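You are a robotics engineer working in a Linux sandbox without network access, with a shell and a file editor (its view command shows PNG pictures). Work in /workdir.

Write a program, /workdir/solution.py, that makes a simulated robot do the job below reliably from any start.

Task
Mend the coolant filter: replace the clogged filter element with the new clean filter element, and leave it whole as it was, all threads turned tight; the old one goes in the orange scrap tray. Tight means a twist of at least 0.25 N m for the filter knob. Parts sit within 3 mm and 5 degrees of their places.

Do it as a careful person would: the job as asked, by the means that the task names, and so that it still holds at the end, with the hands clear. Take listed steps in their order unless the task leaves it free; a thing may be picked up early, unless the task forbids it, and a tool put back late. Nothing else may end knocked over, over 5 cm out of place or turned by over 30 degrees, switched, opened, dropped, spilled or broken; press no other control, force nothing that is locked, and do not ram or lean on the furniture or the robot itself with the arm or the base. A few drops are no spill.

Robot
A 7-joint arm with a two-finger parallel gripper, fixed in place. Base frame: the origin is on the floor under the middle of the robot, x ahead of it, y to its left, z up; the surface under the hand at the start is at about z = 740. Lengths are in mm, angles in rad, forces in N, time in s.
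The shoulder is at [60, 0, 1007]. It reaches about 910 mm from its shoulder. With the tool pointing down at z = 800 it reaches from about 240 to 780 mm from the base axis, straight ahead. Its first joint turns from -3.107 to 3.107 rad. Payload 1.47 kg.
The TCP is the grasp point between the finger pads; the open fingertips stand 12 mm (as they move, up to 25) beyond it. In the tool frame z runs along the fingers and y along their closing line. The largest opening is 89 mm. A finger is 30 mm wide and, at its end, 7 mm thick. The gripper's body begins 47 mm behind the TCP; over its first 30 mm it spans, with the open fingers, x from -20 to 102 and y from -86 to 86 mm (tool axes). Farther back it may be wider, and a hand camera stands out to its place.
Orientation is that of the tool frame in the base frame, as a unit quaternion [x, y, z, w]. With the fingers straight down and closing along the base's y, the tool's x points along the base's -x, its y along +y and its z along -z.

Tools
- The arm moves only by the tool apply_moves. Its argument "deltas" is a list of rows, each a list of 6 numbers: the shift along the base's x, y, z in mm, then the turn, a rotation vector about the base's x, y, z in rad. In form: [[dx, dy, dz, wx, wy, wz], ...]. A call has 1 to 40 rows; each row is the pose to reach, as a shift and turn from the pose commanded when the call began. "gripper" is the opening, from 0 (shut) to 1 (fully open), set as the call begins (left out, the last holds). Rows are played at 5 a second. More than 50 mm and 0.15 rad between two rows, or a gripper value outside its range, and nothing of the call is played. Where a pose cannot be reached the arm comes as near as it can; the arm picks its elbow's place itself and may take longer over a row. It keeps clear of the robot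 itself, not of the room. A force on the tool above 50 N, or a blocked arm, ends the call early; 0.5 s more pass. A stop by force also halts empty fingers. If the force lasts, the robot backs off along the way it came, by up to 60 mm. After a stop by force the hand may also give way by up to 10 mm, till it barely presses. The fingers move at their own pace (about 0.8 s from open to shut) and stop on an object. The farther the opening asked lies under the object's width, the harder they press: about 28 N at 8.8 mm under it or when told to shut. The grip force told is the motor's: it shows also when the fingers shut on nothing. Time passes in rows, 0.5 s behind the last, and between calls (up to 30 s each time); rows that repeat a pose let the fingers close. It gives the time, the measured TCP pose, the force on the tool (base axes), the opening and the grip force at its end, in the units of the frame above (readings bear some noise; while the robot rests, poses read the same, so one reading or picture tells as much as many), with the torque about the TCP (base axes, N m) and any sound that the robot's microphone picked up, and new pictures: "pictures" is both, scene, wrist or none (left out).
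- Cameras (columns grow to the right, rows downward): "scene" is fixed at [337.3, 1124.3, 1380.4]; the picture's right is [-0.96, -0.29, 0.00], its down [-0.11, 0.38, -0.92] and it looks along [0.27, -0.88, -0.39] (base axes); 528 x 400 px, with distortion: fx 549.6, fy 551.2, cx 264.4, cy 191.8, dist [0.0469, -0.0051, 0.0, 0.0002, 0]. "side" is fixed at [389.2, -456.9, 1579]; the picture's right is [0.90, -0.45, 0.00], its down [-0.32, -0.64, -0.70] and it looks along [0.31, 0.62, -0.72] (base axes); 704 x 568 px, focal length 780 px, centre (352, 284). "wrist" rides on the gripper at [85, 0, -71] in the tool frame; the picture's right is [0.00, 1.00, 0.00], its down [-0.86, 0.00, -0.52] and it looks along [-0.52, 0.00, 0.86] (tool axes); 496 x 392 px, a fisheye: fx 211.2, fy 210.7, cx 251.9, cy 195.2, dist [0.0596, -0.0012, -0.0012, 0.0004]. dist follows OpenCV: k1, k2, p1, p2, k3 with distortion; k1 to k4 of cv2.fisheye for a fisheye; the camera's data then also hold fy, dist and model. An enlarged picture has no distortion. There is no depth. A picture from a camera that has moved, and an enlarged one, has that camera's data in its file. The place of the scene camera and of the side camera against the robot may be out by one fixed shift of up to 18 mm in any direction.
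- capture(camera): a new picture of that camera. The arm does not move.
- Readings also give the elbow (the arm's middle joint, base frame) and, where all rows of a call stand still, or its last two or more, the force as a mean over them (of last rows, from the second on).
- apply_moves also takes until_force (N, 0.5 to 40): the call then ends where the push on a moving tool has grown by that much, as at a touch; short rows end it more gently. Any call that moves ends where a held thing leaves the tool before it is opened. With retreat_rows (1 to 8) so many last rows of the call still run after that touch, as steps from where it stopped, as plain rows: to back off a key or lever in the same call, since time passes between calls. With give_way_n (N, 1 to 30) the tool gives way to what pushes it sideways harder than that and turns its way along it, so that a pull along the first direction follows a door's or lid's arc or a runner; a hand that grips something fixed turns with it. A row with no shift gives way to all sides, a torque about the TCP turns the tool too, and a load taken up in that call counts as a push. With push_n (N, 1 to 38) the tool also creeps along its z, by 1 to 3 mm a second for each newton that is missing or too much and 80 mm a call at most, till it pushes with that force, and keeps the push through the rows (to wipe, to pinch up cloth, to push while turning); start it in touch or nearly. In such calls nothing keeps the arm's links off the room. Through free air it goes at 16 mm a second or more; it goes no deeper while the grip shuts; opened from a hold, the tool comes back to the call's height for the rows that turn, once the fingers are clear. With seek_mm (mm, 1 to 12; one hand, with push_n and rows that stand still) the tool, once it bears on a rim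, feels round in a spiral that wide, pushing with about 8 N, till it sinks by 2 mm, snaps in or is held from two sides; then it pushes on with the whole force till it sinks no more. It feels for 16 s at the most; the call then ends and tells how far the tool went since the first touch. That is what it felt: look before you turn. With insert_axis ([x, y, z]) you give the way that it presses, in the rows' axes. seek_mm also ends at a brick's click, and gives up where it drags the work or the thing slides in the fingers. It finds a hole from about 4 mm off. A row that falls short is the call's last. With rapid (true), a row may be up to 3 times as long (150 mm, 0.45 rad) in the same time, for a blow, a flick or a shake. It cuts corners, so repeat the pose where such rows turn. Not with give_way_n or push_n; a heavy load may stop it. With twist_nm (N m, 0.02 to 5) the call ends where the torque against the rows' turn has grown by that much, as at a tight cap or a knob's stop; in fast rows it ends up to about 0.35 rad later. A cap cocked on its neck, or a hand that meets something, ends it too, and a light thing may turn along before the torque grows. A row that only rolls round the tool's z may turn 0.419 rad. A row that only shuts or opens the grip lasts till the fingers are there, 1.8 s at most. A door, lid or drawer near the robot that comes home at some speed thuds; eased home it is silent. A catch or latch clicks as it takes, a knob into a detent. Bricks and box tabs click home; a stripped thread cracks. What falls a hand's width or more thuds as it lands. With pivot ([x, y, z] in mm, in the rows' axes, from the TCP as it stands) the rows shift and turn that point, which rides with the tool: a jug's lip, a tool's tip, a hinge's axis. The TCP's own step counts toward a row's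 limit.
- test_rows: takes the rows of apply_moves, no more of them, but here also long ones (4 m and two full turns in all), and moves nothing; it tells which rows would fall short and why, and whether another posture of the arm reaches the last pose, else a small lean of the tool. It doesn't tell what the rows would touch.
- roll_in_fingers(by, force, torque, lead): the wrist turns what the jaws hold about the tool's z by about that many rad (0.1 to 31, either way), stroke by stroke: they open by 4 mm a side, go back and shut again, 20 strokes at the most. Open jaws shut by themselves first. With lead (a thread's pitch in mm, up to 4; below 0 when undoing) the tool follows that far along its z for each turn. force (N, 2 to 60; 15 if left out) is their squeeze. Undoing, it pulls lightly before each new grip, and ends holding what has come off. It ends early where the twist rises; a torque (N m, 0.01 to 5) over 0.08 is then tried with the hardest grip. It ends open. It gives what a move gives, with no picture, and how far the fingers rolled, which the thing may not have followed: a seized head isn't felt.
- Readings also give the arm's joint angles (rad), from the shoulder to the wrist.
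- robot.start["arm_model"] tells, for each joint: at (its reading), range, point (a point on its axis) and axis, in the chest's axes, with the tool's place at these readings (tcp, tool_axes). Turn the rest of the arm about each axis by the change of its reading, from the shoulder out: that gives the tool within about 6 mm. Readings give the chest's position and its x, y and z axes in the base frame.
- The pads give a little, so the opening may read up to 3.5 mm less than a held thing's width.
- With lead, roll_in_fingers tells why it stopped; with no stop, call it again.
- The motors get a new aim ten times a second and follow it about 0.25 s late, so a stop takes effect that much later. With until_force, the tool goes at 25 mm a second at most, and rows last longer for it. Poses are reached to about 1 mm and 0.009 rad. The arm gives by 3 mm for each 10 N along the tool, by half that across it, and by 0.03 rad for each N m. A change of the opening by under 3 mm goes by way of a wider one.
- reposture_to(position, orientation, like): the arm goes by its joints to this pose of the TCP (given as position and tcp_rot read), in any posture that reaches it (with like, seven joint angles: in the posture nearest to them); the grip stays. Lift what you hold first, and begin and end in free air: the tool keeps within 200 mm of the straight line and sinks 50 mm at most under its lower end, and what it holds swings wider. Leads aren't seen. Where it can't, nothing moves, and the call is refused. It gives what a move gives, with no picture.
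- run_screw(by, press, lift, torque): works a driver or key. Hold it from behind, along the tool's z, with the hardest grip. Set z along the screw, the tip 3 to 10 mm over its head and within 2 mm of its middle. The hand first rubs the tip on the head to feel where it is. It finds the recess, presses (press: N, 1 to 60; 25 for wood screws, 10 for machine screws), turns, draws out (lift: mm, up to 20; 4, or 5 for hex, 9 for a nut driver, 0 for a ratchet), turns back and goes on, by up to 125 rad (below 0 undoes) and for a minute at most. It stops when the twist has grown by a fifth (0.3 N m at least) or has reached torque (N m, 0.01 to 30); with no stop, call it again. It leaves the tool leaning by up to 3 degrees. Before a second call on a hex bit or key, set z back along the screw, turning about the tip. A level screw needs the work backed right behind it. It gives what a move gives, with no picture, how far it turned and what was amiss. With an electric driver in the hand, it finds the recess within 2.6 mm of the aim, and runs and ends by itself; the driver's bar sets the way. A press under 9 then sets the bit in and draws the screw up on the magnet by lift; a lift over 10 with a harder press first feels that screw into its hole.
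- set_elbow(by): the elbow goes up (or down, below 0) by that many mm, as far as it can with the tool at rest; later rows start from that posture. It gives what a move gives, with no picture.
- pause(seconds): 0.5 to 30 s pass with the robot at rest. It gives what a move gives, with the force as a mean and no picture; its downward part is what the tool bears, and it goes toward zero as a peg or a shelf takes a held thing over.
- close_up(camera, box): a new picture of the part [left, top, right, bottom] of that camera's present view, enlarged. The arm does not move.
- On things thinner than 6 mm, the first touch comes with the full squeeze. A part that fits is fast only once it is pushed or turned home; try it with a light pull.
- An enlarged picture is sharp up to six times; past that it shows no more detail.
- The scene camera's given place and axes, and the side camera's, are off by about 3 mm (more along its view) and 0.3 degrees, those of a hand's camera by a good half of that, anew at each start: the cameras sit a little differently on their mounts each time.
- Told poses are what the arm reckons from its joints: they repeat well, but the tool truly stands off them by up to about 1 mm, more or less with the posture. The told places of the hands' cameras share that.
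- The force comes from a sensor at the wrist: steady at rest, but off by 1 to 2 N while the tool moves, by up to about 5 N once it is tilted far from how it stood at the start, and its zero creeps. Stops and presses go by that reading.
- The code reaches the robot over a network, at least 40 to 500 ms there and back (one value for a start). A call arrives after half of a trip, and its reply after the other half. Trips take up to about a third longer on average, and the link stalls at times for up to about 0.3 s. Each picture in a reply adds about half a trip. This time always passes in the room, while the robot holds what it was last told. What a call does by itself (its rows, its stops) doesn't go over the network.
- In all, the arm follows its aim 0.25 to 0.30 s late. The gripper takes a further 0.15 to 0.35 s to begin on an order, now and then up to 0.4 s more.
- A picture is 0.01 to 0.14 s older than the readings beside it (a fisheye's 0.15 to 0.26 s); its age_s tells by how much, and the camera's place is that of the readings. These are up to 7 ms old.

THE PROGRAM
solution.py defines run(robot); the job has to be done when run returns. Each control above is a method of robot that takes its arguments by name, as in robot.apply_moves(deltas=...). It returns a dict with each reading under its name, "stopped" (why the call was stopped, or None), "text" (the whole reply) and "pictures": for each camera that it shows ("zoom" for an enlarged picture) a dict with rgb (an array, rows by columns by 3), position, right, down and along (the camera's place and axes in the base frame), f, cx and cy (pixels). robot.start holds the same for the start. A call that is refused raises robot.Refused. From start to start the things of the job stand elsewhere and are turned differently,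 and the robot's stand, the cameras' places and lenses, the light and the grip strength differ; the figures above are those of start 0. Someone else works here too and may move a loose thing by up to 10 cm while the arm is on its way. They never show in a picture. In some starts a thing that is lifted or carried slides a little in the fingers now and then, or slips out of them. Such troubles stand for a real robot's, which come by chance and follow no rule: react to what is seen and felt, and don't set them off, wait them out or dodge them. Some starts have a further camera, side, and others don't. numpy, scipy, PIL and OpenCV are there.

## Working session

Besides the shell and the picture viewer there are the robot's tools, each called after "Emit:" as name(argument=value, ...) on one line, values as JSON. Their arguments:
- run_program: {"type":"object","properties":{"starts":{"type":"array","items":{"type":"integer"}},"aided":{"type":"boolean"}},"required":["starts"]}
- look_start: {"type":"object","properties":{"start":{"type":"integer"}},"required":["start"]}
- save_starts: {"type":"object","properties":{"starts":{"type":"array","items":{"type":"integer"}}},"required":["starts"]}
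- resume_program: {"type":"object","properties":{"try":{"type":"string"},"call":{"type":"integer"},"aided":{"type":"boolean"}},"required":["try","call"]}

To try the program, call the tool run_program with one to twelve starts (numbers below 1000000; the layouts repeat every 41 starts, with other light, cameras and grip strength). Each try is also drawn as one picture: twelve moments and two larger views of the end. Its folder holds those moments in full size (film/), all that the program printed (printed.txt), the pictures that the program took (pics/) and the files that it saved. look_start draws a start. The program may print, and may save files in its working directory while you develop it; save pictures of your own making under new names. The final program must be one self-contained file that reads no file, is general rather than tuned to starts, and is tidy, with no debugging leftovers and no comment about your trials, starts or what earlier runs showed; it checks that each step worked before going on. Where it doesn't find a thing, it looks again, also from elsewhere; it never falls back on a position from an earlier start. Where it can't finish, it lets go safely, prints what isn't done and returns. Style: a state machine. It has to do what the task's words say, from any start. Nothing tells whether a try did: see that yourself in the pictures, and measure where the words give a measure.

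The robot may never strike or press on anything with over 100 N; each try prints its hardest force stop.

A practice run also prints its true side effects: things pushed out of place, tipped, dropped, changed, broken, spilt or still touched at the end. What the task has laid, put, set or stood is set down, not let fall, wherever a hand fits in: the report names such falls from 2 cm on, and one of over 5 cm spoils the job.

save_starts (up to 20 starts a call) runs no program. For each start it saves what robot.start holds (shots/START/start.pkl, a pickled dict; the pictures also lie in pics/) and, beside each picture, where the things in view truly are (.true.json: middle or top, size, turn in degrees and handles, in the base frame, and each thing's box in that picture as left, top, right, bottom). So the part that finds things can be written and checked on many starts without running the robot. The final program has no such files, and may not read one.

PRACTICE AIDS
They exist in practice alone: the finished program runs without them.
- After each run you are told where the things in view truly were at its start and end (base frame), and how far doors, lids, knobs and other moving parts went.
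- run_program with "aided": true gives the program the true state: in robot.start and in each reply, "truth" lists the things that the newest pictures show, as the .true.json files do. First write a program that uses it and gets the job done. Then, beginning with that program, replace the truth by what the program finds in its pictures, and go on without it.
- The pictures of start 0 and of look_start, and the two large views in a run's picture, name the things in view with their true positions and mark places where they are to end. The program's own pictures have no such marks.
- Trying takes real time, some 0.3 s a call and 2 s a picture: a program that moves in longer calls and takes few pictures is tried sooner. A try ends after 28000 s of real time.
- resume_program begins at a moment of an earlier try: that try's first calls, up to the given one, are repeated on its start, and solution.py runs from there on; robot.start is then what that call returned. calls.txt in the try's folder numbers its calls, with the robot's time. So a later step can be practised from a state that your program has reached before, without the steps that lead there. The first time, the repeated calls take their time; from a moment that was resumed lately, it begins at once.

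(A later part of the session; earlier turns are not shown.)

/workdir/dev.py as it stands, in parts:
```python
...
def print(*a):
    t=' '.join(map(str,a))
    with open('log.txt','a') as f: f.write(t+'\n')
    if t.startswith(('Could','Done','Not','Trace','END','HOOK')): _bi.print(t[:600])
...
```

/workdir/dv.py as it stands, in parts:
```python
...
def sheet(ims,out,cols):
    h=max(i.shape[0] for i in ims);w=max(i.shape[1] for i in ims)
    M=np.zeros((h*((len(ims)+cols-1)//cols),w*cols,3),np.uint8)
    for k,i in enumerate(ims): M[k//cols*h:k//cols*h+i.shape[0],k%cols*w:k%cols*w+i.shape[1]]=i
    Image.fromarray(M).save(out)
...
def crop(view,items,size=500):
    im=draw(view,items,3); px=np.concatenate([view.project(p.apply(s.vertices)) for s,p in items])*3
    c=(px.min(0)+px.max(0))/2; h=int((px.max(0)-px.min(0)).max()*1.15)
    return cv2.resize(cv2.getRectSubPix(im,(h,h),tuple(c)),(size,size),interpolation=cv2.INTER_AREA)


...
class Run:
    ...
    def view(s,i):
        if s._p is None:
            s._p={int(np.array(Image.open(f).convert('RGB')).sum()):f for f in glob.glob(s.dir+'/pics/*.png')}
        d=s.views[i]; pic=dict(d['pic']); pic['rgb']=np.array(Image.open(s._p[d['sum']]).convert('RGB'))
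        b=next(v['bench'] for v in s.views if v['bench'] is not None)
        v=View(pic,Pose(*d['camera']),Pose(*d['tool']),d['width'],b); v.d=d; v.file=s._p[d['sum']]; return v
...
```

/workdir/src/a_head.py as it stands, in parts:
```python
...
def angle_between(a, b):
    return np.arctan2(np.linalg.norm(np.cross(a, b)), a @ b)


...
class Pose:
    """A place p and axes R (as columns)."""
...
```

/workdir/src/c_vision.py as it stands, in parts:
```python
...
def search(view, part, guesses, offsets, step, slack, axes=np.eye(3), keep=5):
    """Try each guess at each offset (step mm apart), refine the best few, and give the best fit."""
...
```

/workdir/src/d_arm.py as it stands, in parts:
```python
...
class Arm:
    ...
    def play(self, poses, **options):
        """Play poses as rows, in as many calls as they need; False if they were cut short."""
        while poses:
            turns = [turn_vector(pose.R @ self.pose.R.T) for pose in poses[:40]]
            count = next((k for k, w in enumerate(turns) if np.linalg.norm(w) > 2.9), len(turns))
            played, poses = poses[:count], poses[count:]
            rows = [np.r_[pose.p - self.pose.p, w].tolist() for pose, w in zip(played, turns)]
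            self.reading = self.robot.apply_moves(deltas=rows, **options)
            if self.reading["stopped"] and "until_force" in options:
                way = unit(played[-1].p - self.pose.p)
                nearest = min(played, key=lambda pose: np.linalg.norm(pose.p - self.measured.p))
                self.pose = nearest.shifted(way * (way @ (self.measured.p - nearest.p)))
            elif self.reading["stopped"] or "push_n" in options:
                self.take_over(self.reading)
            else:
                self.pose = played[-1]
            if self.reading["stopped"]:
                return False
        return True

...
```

```bash
cd /workdir && cat > lg.py <<'EOF'
# lg.py run from to [f]: compact log between calls (f: fits only)
import sys,re
a,b=int(sys.argv[2]),int(sys.argv[3]); c=0
for l in open(f'/workdir/runs/{sys.argv[1]}/log.txt'):
    m=re.search(r'^(?:   |  FIT )\[(\d+)\]',l)
    if m: c=int(m.group(1))
    if a<=c<=b and not (len(sys.argv)>4 and l.startswith('   [')):
        l=re.sub(r' t=[\d.]+| M=\[.*?\]| g=[\d.]+| [\d.]+s$|np.float64|; the commanded.*|\'| element','',l.rstrip())
        l=re.sub(r'(p|intool|err)=\[(.*?)\]',lambda m:m.group(1)+'='+','.join('%.0f'%float(x) for x in m.group(2).replace(',',' ').split()),l)
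        print(re.sub(r' +',' ',l).replace('until_force','uf').replace('gripper','g').replace('stopped in row','')[:200])
EOF
for r in 3 14; do grep -n -m1 -A12 HOOK runs/013_start$r/log.txt >/dev/null; python3 lg.py 013_start$r 36 62 f | head -16; done; python3 lg.py 013_start42 100 125 f | head -20
```

```text
HOOK dropped knob at [609.23 31.85 920.67]
Could not unscrew the knob and set it aside: the knob slipped out of the fingers
== RECOVER call=39
== REMOVE_KNOB call=42
 TRAY (array([508., 288., 744.]), 100) ([511.0, 286.0, 744.0], -80.0)
 FIT [45] knob n=60 p=598,-29,760 ax=[ 0.01 0.99 -0.1 ] tilt=95.9 sup=0.43 col=0.79 intool=-80,77,403 lean=164.0 err=99,-160,4 ttilt=63
 FIT [45] knob n=364 p=596,-25,774 ax=[ 0.02 -0.99 0.11] tilt=83.8 sup=0.52 col=0.70 intool=-74,73,389 lean=-5.5 err=97,-156,18 ttilt=63
 FIT [46] knob n=60 p=601,88,758 ax=[-0. -1. -0.07] tilt=93.9 sup=0.48 col=0.71 intool=-68,-39,411 lean=-95.8 err=102,-43,2 ttilt=63
 FIT [46] knob n=364 p=596,86,773 ax=[-0. 0.99 0.13] tilt=82.6 sup=0.43 col=0.63 intool=-66,-38,395 lean=65.6 err=97,-45,17 ttilt=63
 FIT [47] knob n=60 p=648,88,760 ax=[ 0.01 -1. -0.06] tilt=93.6 sup=0.60 col=0.70 intool=-28,-35,434 lean=-98.5 err=149,-43,4 ttilt=63
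 FIT [47] knob n=364 p=648,88,759 ax=[ 0.01 -1. -0.06] tilt=93.6 sup=0.57 col=0.70 intool=-28,-35,434 lean=-98.2 err=149,-43,3 ttilt=63
 FIT [48] knob n=60 p=648,-25,763 ax=[ 0.01 -1. 0. ] tilt=89.8 sup=0.57 col=0.70 intool=-36,78,426 lean=-58.5 err=149,-156,7 ttilt=63
 FIT [48] knob n=364 p=662,-27,735 ax=[ 0.95 -0.02 0.31] tilt=72.0 sup=0.64 col=0.79 intool=-38,81,457 lean=103.0 err=163,-158,-21 ttilt=63
 FIT [49] knob n=60 p=498,125,755 ax=[ 0.17 -0.99 0.02] tilt=89.0 sup=0.40 col=0.88 intool=-155,-86,362 lean=110.5 err=-1,-6,-1 ttilt=63
 FIT [49] knob n=364 p=497,132,751 ax=[ 0.28 -0.64 -0.71] tilt=135.6 sup=0.69 col=0.91 intool=-158,-93,365 lean=-166.0 err=-2,1,-5 ttilt=63
 FIT [52] knob n=16 p=498,132,745 ax=[ 0.3 -0.65 -0.7 ] tilt=134.4 sup=0.41 col=0.83 intool=-7,2,87 lean=-94.5 err=-1,1,-11 ttilt=63
 FIT [38] knob n=24 p=680,79,903 ax=[0. 0. 1.] tilt=0.2 sup=0.86 col=0.74 intool=-0,-1,18 lean=-0.3 err=-1,-2,0 ttilt=0
HOOK dropped knob at [545.22 80.33 920.85]
Could not unscrew the knob and set it aside: the knob slipped out of the fingers
== RECOVER call=42
== REMOVE_KNOB call=45
 TRAY (array([620., 340., 744.]), 85) ([621.0, 339.0, 744.0], -95.0)
 FIT [48] knob n=60 p=648,133,756 ax=[0.03 0.07 1. ] tilt=4.4 sup=0.37 col=0.77 intool=-29,-79,438 lean=33.0 err=127,7,1 ttilt=180
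 FIT [48] knob n=364 p=618,106,856 ax=[ 0.96 -0. 0.27] tilt=74.3 sup=0.51 col=0.77 intool=-5,-55,336 lean=105.4 err=97,-20,101 ttilt=180
 FIT [49] knob n=60 p=649,21,766 ax=[-0. -1. -0.01] tilt=90.4 sup=0.58 col=0.70 intool=-32,32,425 lean=-63.5 err=128,-105,11 ttilt=180
 FIT [49] knob n=364 p=647,22,770 ax=[-0.01 -1. -0. ] tilt=90.1 sup=0.58 col=0.70 intool=-32,32,420 lean=-60.7 err=126,-104,15 ttilt=180
 FIT [50] knob n=60 p=711,20,755 ax=[-0.12 0.99 -0.01] tilt=90.5 sup=0.45 col=0.82 intool=15,39,466 lean=-73.8 err=190,-106,-0 ttilt=180
 FIT [50] knob n=364 p=664,26,855 ax=[ 0.02 -1. -0. ] tilt=90.1 sup=0.52 col=0.58 intool=27,29,356 lean=-61.6 err=143,-100,100 ttilt=180
 FIT [51] knob n=60 p=704,135,753 ax=[0.04 1. 0.03] tilt=88.5 sup=0.50 col=0.63 intool=17,-76,469 lean=109.7 err=183,9,-2 ttilt=180
 FIT [51] knob n=364 p=710,137,741 ax=[-0. 1. 0.03] tilt=88.0 sup=0.55 col=0.73 intool=16,-78,483 lean=99.2 err=189,11,-14 ttilt=180
 FIT [52] knob n=60 p=672,401,759 ax=[-0.86 -0.52 -0.01] tilt=90.4 sup=0.43 col=0.45 intool=15,-344,460 lean=-59.3 err=151,275,4 ttilt=180
 FIT [52] knob n=364 p=674,400,756 ax=[-0.85 0.34 -0.4 ] tilt=113.8 sup=0.46 col=0.45 intool=15,-343,464 lean=-85.2 err=153,274,1 ttilt=180
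 FIT [102] clean n=1 p=535,65,776 ax=[-0. 0. 1.] tilt=0.2 sup=0.82 col=1.00 intool=1,-0,84 lean=0.1 err=0,0,1 ttilt=0
 FIT [105] clean n=1 p=535,65,776 ax=[ 0. -0. 1.] tilt=0.3 sup=0.86 col=0.99 intool=-1,-0,25 lean=-0.2 err=0,-0,1 ttilt=0
 FIT [109] clean n=3 p=536,65,915 ax=[ 0. -0.01 1. ] tilt=0.5 sup=0.81 col=1.00 intool=-1,0,25 lean=-0.4 err=1,-0,1 ttilt=0
HOOK dropped clean at [632.26 98.43 940.21]
Could not fit the clean: the clean slipped out of the fingers
== RECOVER call=113
== FIT_ELEMENT call=116
 TRAY (array([628., 368., 744.]), 125) ([629.0, 367.0, 744.0], -58.0)
 FIT [119] clean n=39 p=613,85,761 ax=[-0.99 -0.13 -0.01] tilt=90.6 sup=0.74 col=1.00 intool=-60,-33,413 lean=-59.4 err=0,2,-1 ttilt=90
 FIT [122] clean n=2 p=613,83,763 ax=[-0.99 -0.12 -0.02] tilt=91.2 sup=0.69 col=1.00 intool=-3,1,68 lean=-101.3 err=0,0,1 ttilt=90
 FIT [124] clean n=2 p=613,83,763 ax=[-0.99 -0.12 -0.03] tilt=91.7 sup=0.71 col=1.00 intool=-3,0,71 lean=-101.8 err=0,0,1 ttilt=90
```

```bash
cd /workdir && cat > t7.py <<'EOF'
import sys; from dv import *
name=sys.argv[1]; ims=[]; N=int(sys.argv[2])
for d in sorted(glob.glob('runs/013*')):
    r=Run(d[5:]); seen=set()
    for f in r.fits:
        t=f['truth']
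        if name in f['part'] and t and t['tilt']>20 and np.linalg.norm(f['p']-t['centre'])<40:
            x=r.views[f['view']]; dist=np.linalg.norm(f['p']-x['camera'][0]); key=(dist>300,round(t['tilt']/30))
            if key in seen or len(seen)>=N: continue
            seen.add(key); v=r.view(f['view']); g=max((g for g in r.fits if g['view']==f['view']),key=lambda g:g['sup'])
            im=crop(v,[(PARTS[f['part']].shape,Pose(g['p'],g['R']))],400); cv2.putText(im,f"{d[9:]}@{f['call']} t{t['tilt']} f{np.degrees(angle_between(g['R'][:,2],Z)):.0f} {g['sup']:.2f}",(4,16),0,0.55,(255,255,0),1); ims.append(im)
sheet(ims[:12],'v/a.png',4)
EOF
python3 t7.py knob 3
```

```text
(no output)
```

View /workdir/v/a.png

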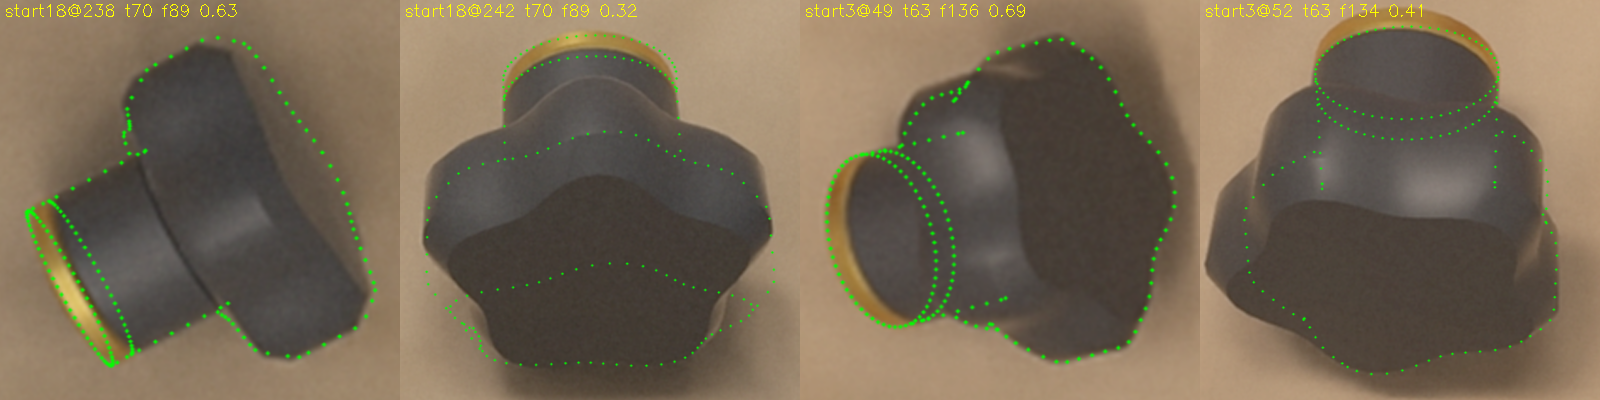

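```bash
cd /workdir && cat build.sh && wc -l src/* && cat src/a_head.py src/b_shape.py
```

```text
#!/bin/bash
# build.sh [extra files...]: no args = final program
cd /workdir; cat src/*.py "$@" > solution.py; python3 -c "import solution" && wc -l solution.py
  126 src/a_head.py
  137 src/b_shape.py
  362 src/c_vision.py
  166 src/d_arm.py
  376 src/e_hand.py
  270 src/f_job.py
 1437 total
"""Replace the clogged element of the coolant filter.

A state machine (class Job) unscrews the knob, lifts off the bowl, sets the old
element down in the scrap tray, and puts the clean element, the bowl and the
knob back on the stud.  Every part is found in the hand camera's pictures by
fitting its outline, on the bench as well as in the fingers.
Lengths are in mm, angles in rad, forces in N, torques in N m.
"""
from collections import Counter, namedtuple
from enum import Enum
from functools import cached_property
from itertools import product

import cv2
import numpy as np
from scipy import ndimage
from scipy.spatial.distance import cdist
from scipy.spatial.transform import Rotation

X, Y, Z = np.eye(3)

BENCH_Z = 740.0
SEAT_Z = BENCH_Z + 36.0         # where the element and the bowl stand on the filter's head
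STUD_TIP_Z = SEAT_Z + 91.0
TRAY_FLOOR_Z = BENCH_Z + 4.0
TRAY_RIM_Z = BENCH_Z + 35.0
TRAY_SIZE = np.array([150.0, 130.0])
THREAD_PITCH = 1.25
LOOSENING_TORQUE = 1.0
TIGHTENING_TORQUE = 0.42
TIGHT_TORQUE = 0.25 + 0.05      # what the task asks for, and a margin for the sensor's noise


class Setback(Exception):
    """A step did not work; the job has to take stock before it goes on."""


class Impossible(Exception):
    """The job cannot be finished."""


# ------------------------------------------------------------------ geometry

def unit(v):
    return v / np.maximum(np.linalg.norm(v, axis=-1, keepdims=True), 1e-9)


def turn(vector):
    """The rotation matrix of a rotation vector."""
    return Rotation.from_rotvec(vector).as_matrix()


def turn_vector(matrix):
    return Rotation.from_matrix(matrix).as_rotvec()


def angle_between(a, b):
    return np.arctan2(np.linalg.norm(np.cross(a, b)), a @ b)


def swing(a, b):
    """The shortest rotation vector that takes direction a to direction b."""
    return unit(np.cross(a, b)) * angle_between(a, b)


def wrap(angle, period=2 * np.pi):
    return (angle + period / 2) % period - period / 2


def heading_of(v):
    return np.arctan2(v[1], v[0])


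def at_height(point, z):
    return np.array([point[0], point[1], z], float)


def level_distance(a, b):
    return np.hypot(a[..., 0] - b[..., 0], a[..., 1] - b[..., 1])


def pointing_down(yaw):
    """Tool axes with the fingers straight down and the camera toward yaw."""
    return turn(yaw * Z) @ np.diag([1.0, -1.0, -1.0])


def grid(half_sizes, step):
    """Offsets that fill a box."""
    ticks = [step * np.arange(-int(h / step), int(h / step) + 1) for h in half_sizes]
    return np.stack(np.meshgrid(*ticks, indexing="ij"), -1).reshape(-1, len(ticks))


def ramp(value, zero, one):
    return np.clip((value - zero) / (one - zero), 0.0, 1.0)


class Pose:
    """A place p and axes R (as columns)."""

    def __init__(self, p, R=np.eye(3)):
        self.p = np.array(p, float)
        self.R = np.array(R, float)

    def __matmul__(self, other):
        return Pose(self.apply(other.p), self.R @ other.R)

    @property
    def axis(self):
        return self.R[:, 2]

    def apply(self, points):
        return points @ self.R.T + self.p

    def local(self, points):
        return (points - self.p) @ self.R

    def inverse(self):
        return Pose(-self.p @ self.R, self.R.T)

    def shifted(self, shift):
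        return Pose(self.p + shift, self.R)

    def at_height(self, z):
        return Pose(at_height(self.p, z), self.R)


# -------------------------------------------------------------------- shapes

class Shape:
    """A round or five-lobed solid about its z axis, with the origin at half height.

    Each row of the profile, from the foot up, gives: height, radius, depth of
    the lobes, and whether a line shows there.  A cover is a second shape that
    stands on its top and hides some of it.
    """
    SIDES = 60
    LOBES = 5

    def __init__(self, profile, cover=None):
        self.profile, self.cover = np.array(profile, float), cover
        self.height = self.profile[-1, 0]
        self.profile[:, 0] -= self.height / 2
        self.radius = (self.profile[:, 1] + self.profile[:, 2]).max()
        self.lobed = bool(self.profile[:, 2].any())
        rings = [self.profile[0]]
        for low, high in zip(self.profile, self.profile[1:]):
            pieces = int((high[0] - low[0]) / 2.5) + 1
            rings += [(low + (high - low) * k / pieces) * [1, 1, 1, 0] for k in range(1, pieces)]
            rings.append(high)
        self._build_mesh(np.array(rings))

    def _build_mesh(self, rings):
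        angles = np.arange(self.SIDES) * 2 * np.pi / self.SIDES
        r = rings[:, 1:2] + rings[:, 2:3] * np.cos(self.LOBES * angles)
        here = np.stack([r * np.cos(angles), r * np.sin(angles), rings[:, :1] + 0 * r], -1)
        beside = np.roll(here, -1, 1)
        normals = unit(np.cross(beside[1:] - here[:-1], here[1:] - beside[:-1]))

        def joined(around, upward):
            return np.concatenate([around.reshape(-1, 3), upward.reshape(-1, 3)])

        self.vertices = here.reshape(-1, 3)
        self.faces = ((here[:-1] + beside[1:]) / 2).reshape(-1, 3)
        self.normals = normals.reshape(-1, 3)
        self.edge_points = joined((here + beside)[1:-1] / 2, (here[1:] + here[:-1]) / 2)
        self.edge_tangents = unit(joined((beside - here)[1:-1], here[1:] - here[:-1]))
        self.edge_sides = joined(normals[:-1], normals), joined(normals[1:], np.roll(normals, 1, 1))
        self.edge_drawn = np.zeros(len(self.edge_points), bool)
        drawn = np.repeat(rings[1:-1, 3] > 0, self.SIDES)
        self.edge_drawn[:len(drawn)] = drawn

    def contains(self, points, skin=0.15):
        z = points[..., 2]
        radius, lobe = (np.interp(z, self.profile[:, 0], self.profile[:, k]) for k in (1, 2))
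        radius = radius + lobe * np.cos(self.LOBES * np.arctan2(points[..., 1], points[..., 0]))
        return (np.abs(z) < self.height / 2 - skin) & (level_distance(points, 0 * Z) < radius - skin)

    def hides(self, points, eye):
        rays = points + np.arange(1.0, 36.0, 1.5)[:, None, None] * unit(eye - points)
        hidden = self.contains(rays)
        if self.cover is not None:
            hidden |= self.cover.contains(rays - Z * (self.height + self.cover.height) / 2, skin=-2.0)
        return hidden.any(0)

    def lines(self, eye):
        """Points and tangents of the outline and of the creases that show from eye."""
        to_eye = eye - self.edge_points
        left, right = (np.einsum("ij,ij->i", side, to_eye) > 0 for side in self.edge_sides)
        shown = np.flatnonzero((left != right) | (left & self.edge_drawn))
        shown = shown[~self.hides(self.edge_points[shown], eye)]
        return self.edge_points[shown], self.edge_tangents[shown]

    def surface(self, eye, count=60):
        """Some points of the side that faces eye."""
        facing = np.maximum(np.einsum("ij,ij->i", self.normals, unit(eye - self.faces)) - 0.25, 0)
        share = np.cumsum(facing)
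        points = self.faces[np.searchsorted(share, (np.arange(count) + 0.5) / count * share[-1])]
        return points if self.cover is None else points[~self.hides(points, eye)]

    def depth(self, R):
        """How far the solid reaches below its middle when it is turned by R."""
        return -(self.vertices @ R[2]).min()

    def spins(self, count=8):
        """The turns about its own axis that look different."""
        count = count if self.lobed else 1
        return [turn(Z * 2 * np.pi / self.LOBES * k / count) for k in range(count)]


BOWL_PROFILE = [(0, 24.9, 0, 0), (0, 25, 0, 1), (0, 28, 0, 1), (76, 28, 0, 1), (82, 28, 0, 1),
                (82, 4.7, 0, 1), (82, 4.6, 0, 0)]
BOWL = Shape(BOWL_PROFILE)
ELEMENT = Shape([(0, 7.7, 0, 0), (0, 7.8, 0, 1), (0, 21.8, 0, 1), (4, 22, 0, 1), (4.1, 21.3, 0, 0),
                 (63.9, 21.3, 0, 0), (64, 22, 0, 1), (70, 21.8, 0, 1), (70, 7.8, 0, 1), (70, 7.7, 0, 0)])
KNOB = Shape([(0, 4, 0, 0), (0, 10.1, 0, 1), (2.6, 10, 0, 1), (15.3, 10, 0, 0), (15.3, 15, 1.65, 0),
              (19, 17.45, 1.9, 0), (27, 17.45, 1.9, 0), (30, 15.2, 1.65, 1), (30, 1, 0, 0)])
BOWL_UNDER_KNOB = Shape(BOWL_PROFILE, cover=KNOB)


def looks_blue(warmth, lightness):
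    return ramp(warmth, -0.7, -1.0)


def looks_black(warmth, lightness):
    glaring = ramp(warmth, -0.25, -0.4) * ramp(lightness, 0.0, -0.3)
    return np.maximum(ramp(lightness, -0.7, -1.1), glaring) * ramp(warmth, -0.85, -0.65)


def looks_white(warmth, lightness):
    return ramp(warmth, -0.08, -0.22) * ramp(warmth, -0.75, -0.6) * ramp(lightness, -1.3, -0.9)


def looks_brown(warmth, lightness):
    return ramp(lightness, -0.1, -1.0) * ramp(warmth, -0.45, -0.3) * ramp(warmth, 0.9, 0.6)


def looks_orange(warmth, lightness):
    return ramp(warmth + 0.25 * lightness, 0.13, 0.28) * ramp(lightness, -1.9, -1.6)


def looks_like_bench(warmth, lightness):
    return (np.abs(warmth) < 0.25) & (lightness > -0.8)


class Part:
    """A loose part, and where it was last seen (None while that isn't known)."""

    def __init__(self, name, shape, looks, seat=SEAT_Z, grip_depth=10.0):
        self.name, self.shape, self.looks = name, shape, looks
        self.seat = seat                # height of its foot in the whole filter
        self.grip_depth = grip_depth    # how far under its top the TCP goes
        self.pose = None

    def foot(self, pose):
        return pose.p - pose.axis * self.shape.height / 2

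    def lowest(self, pose):
        return pose.p[2] - self.shape.depth(pose.R)

    def resting(self, place, floor, R=np.eye(3)):
        return Pose(at_height(place, floor + self.shape.depth(R)), R)
```

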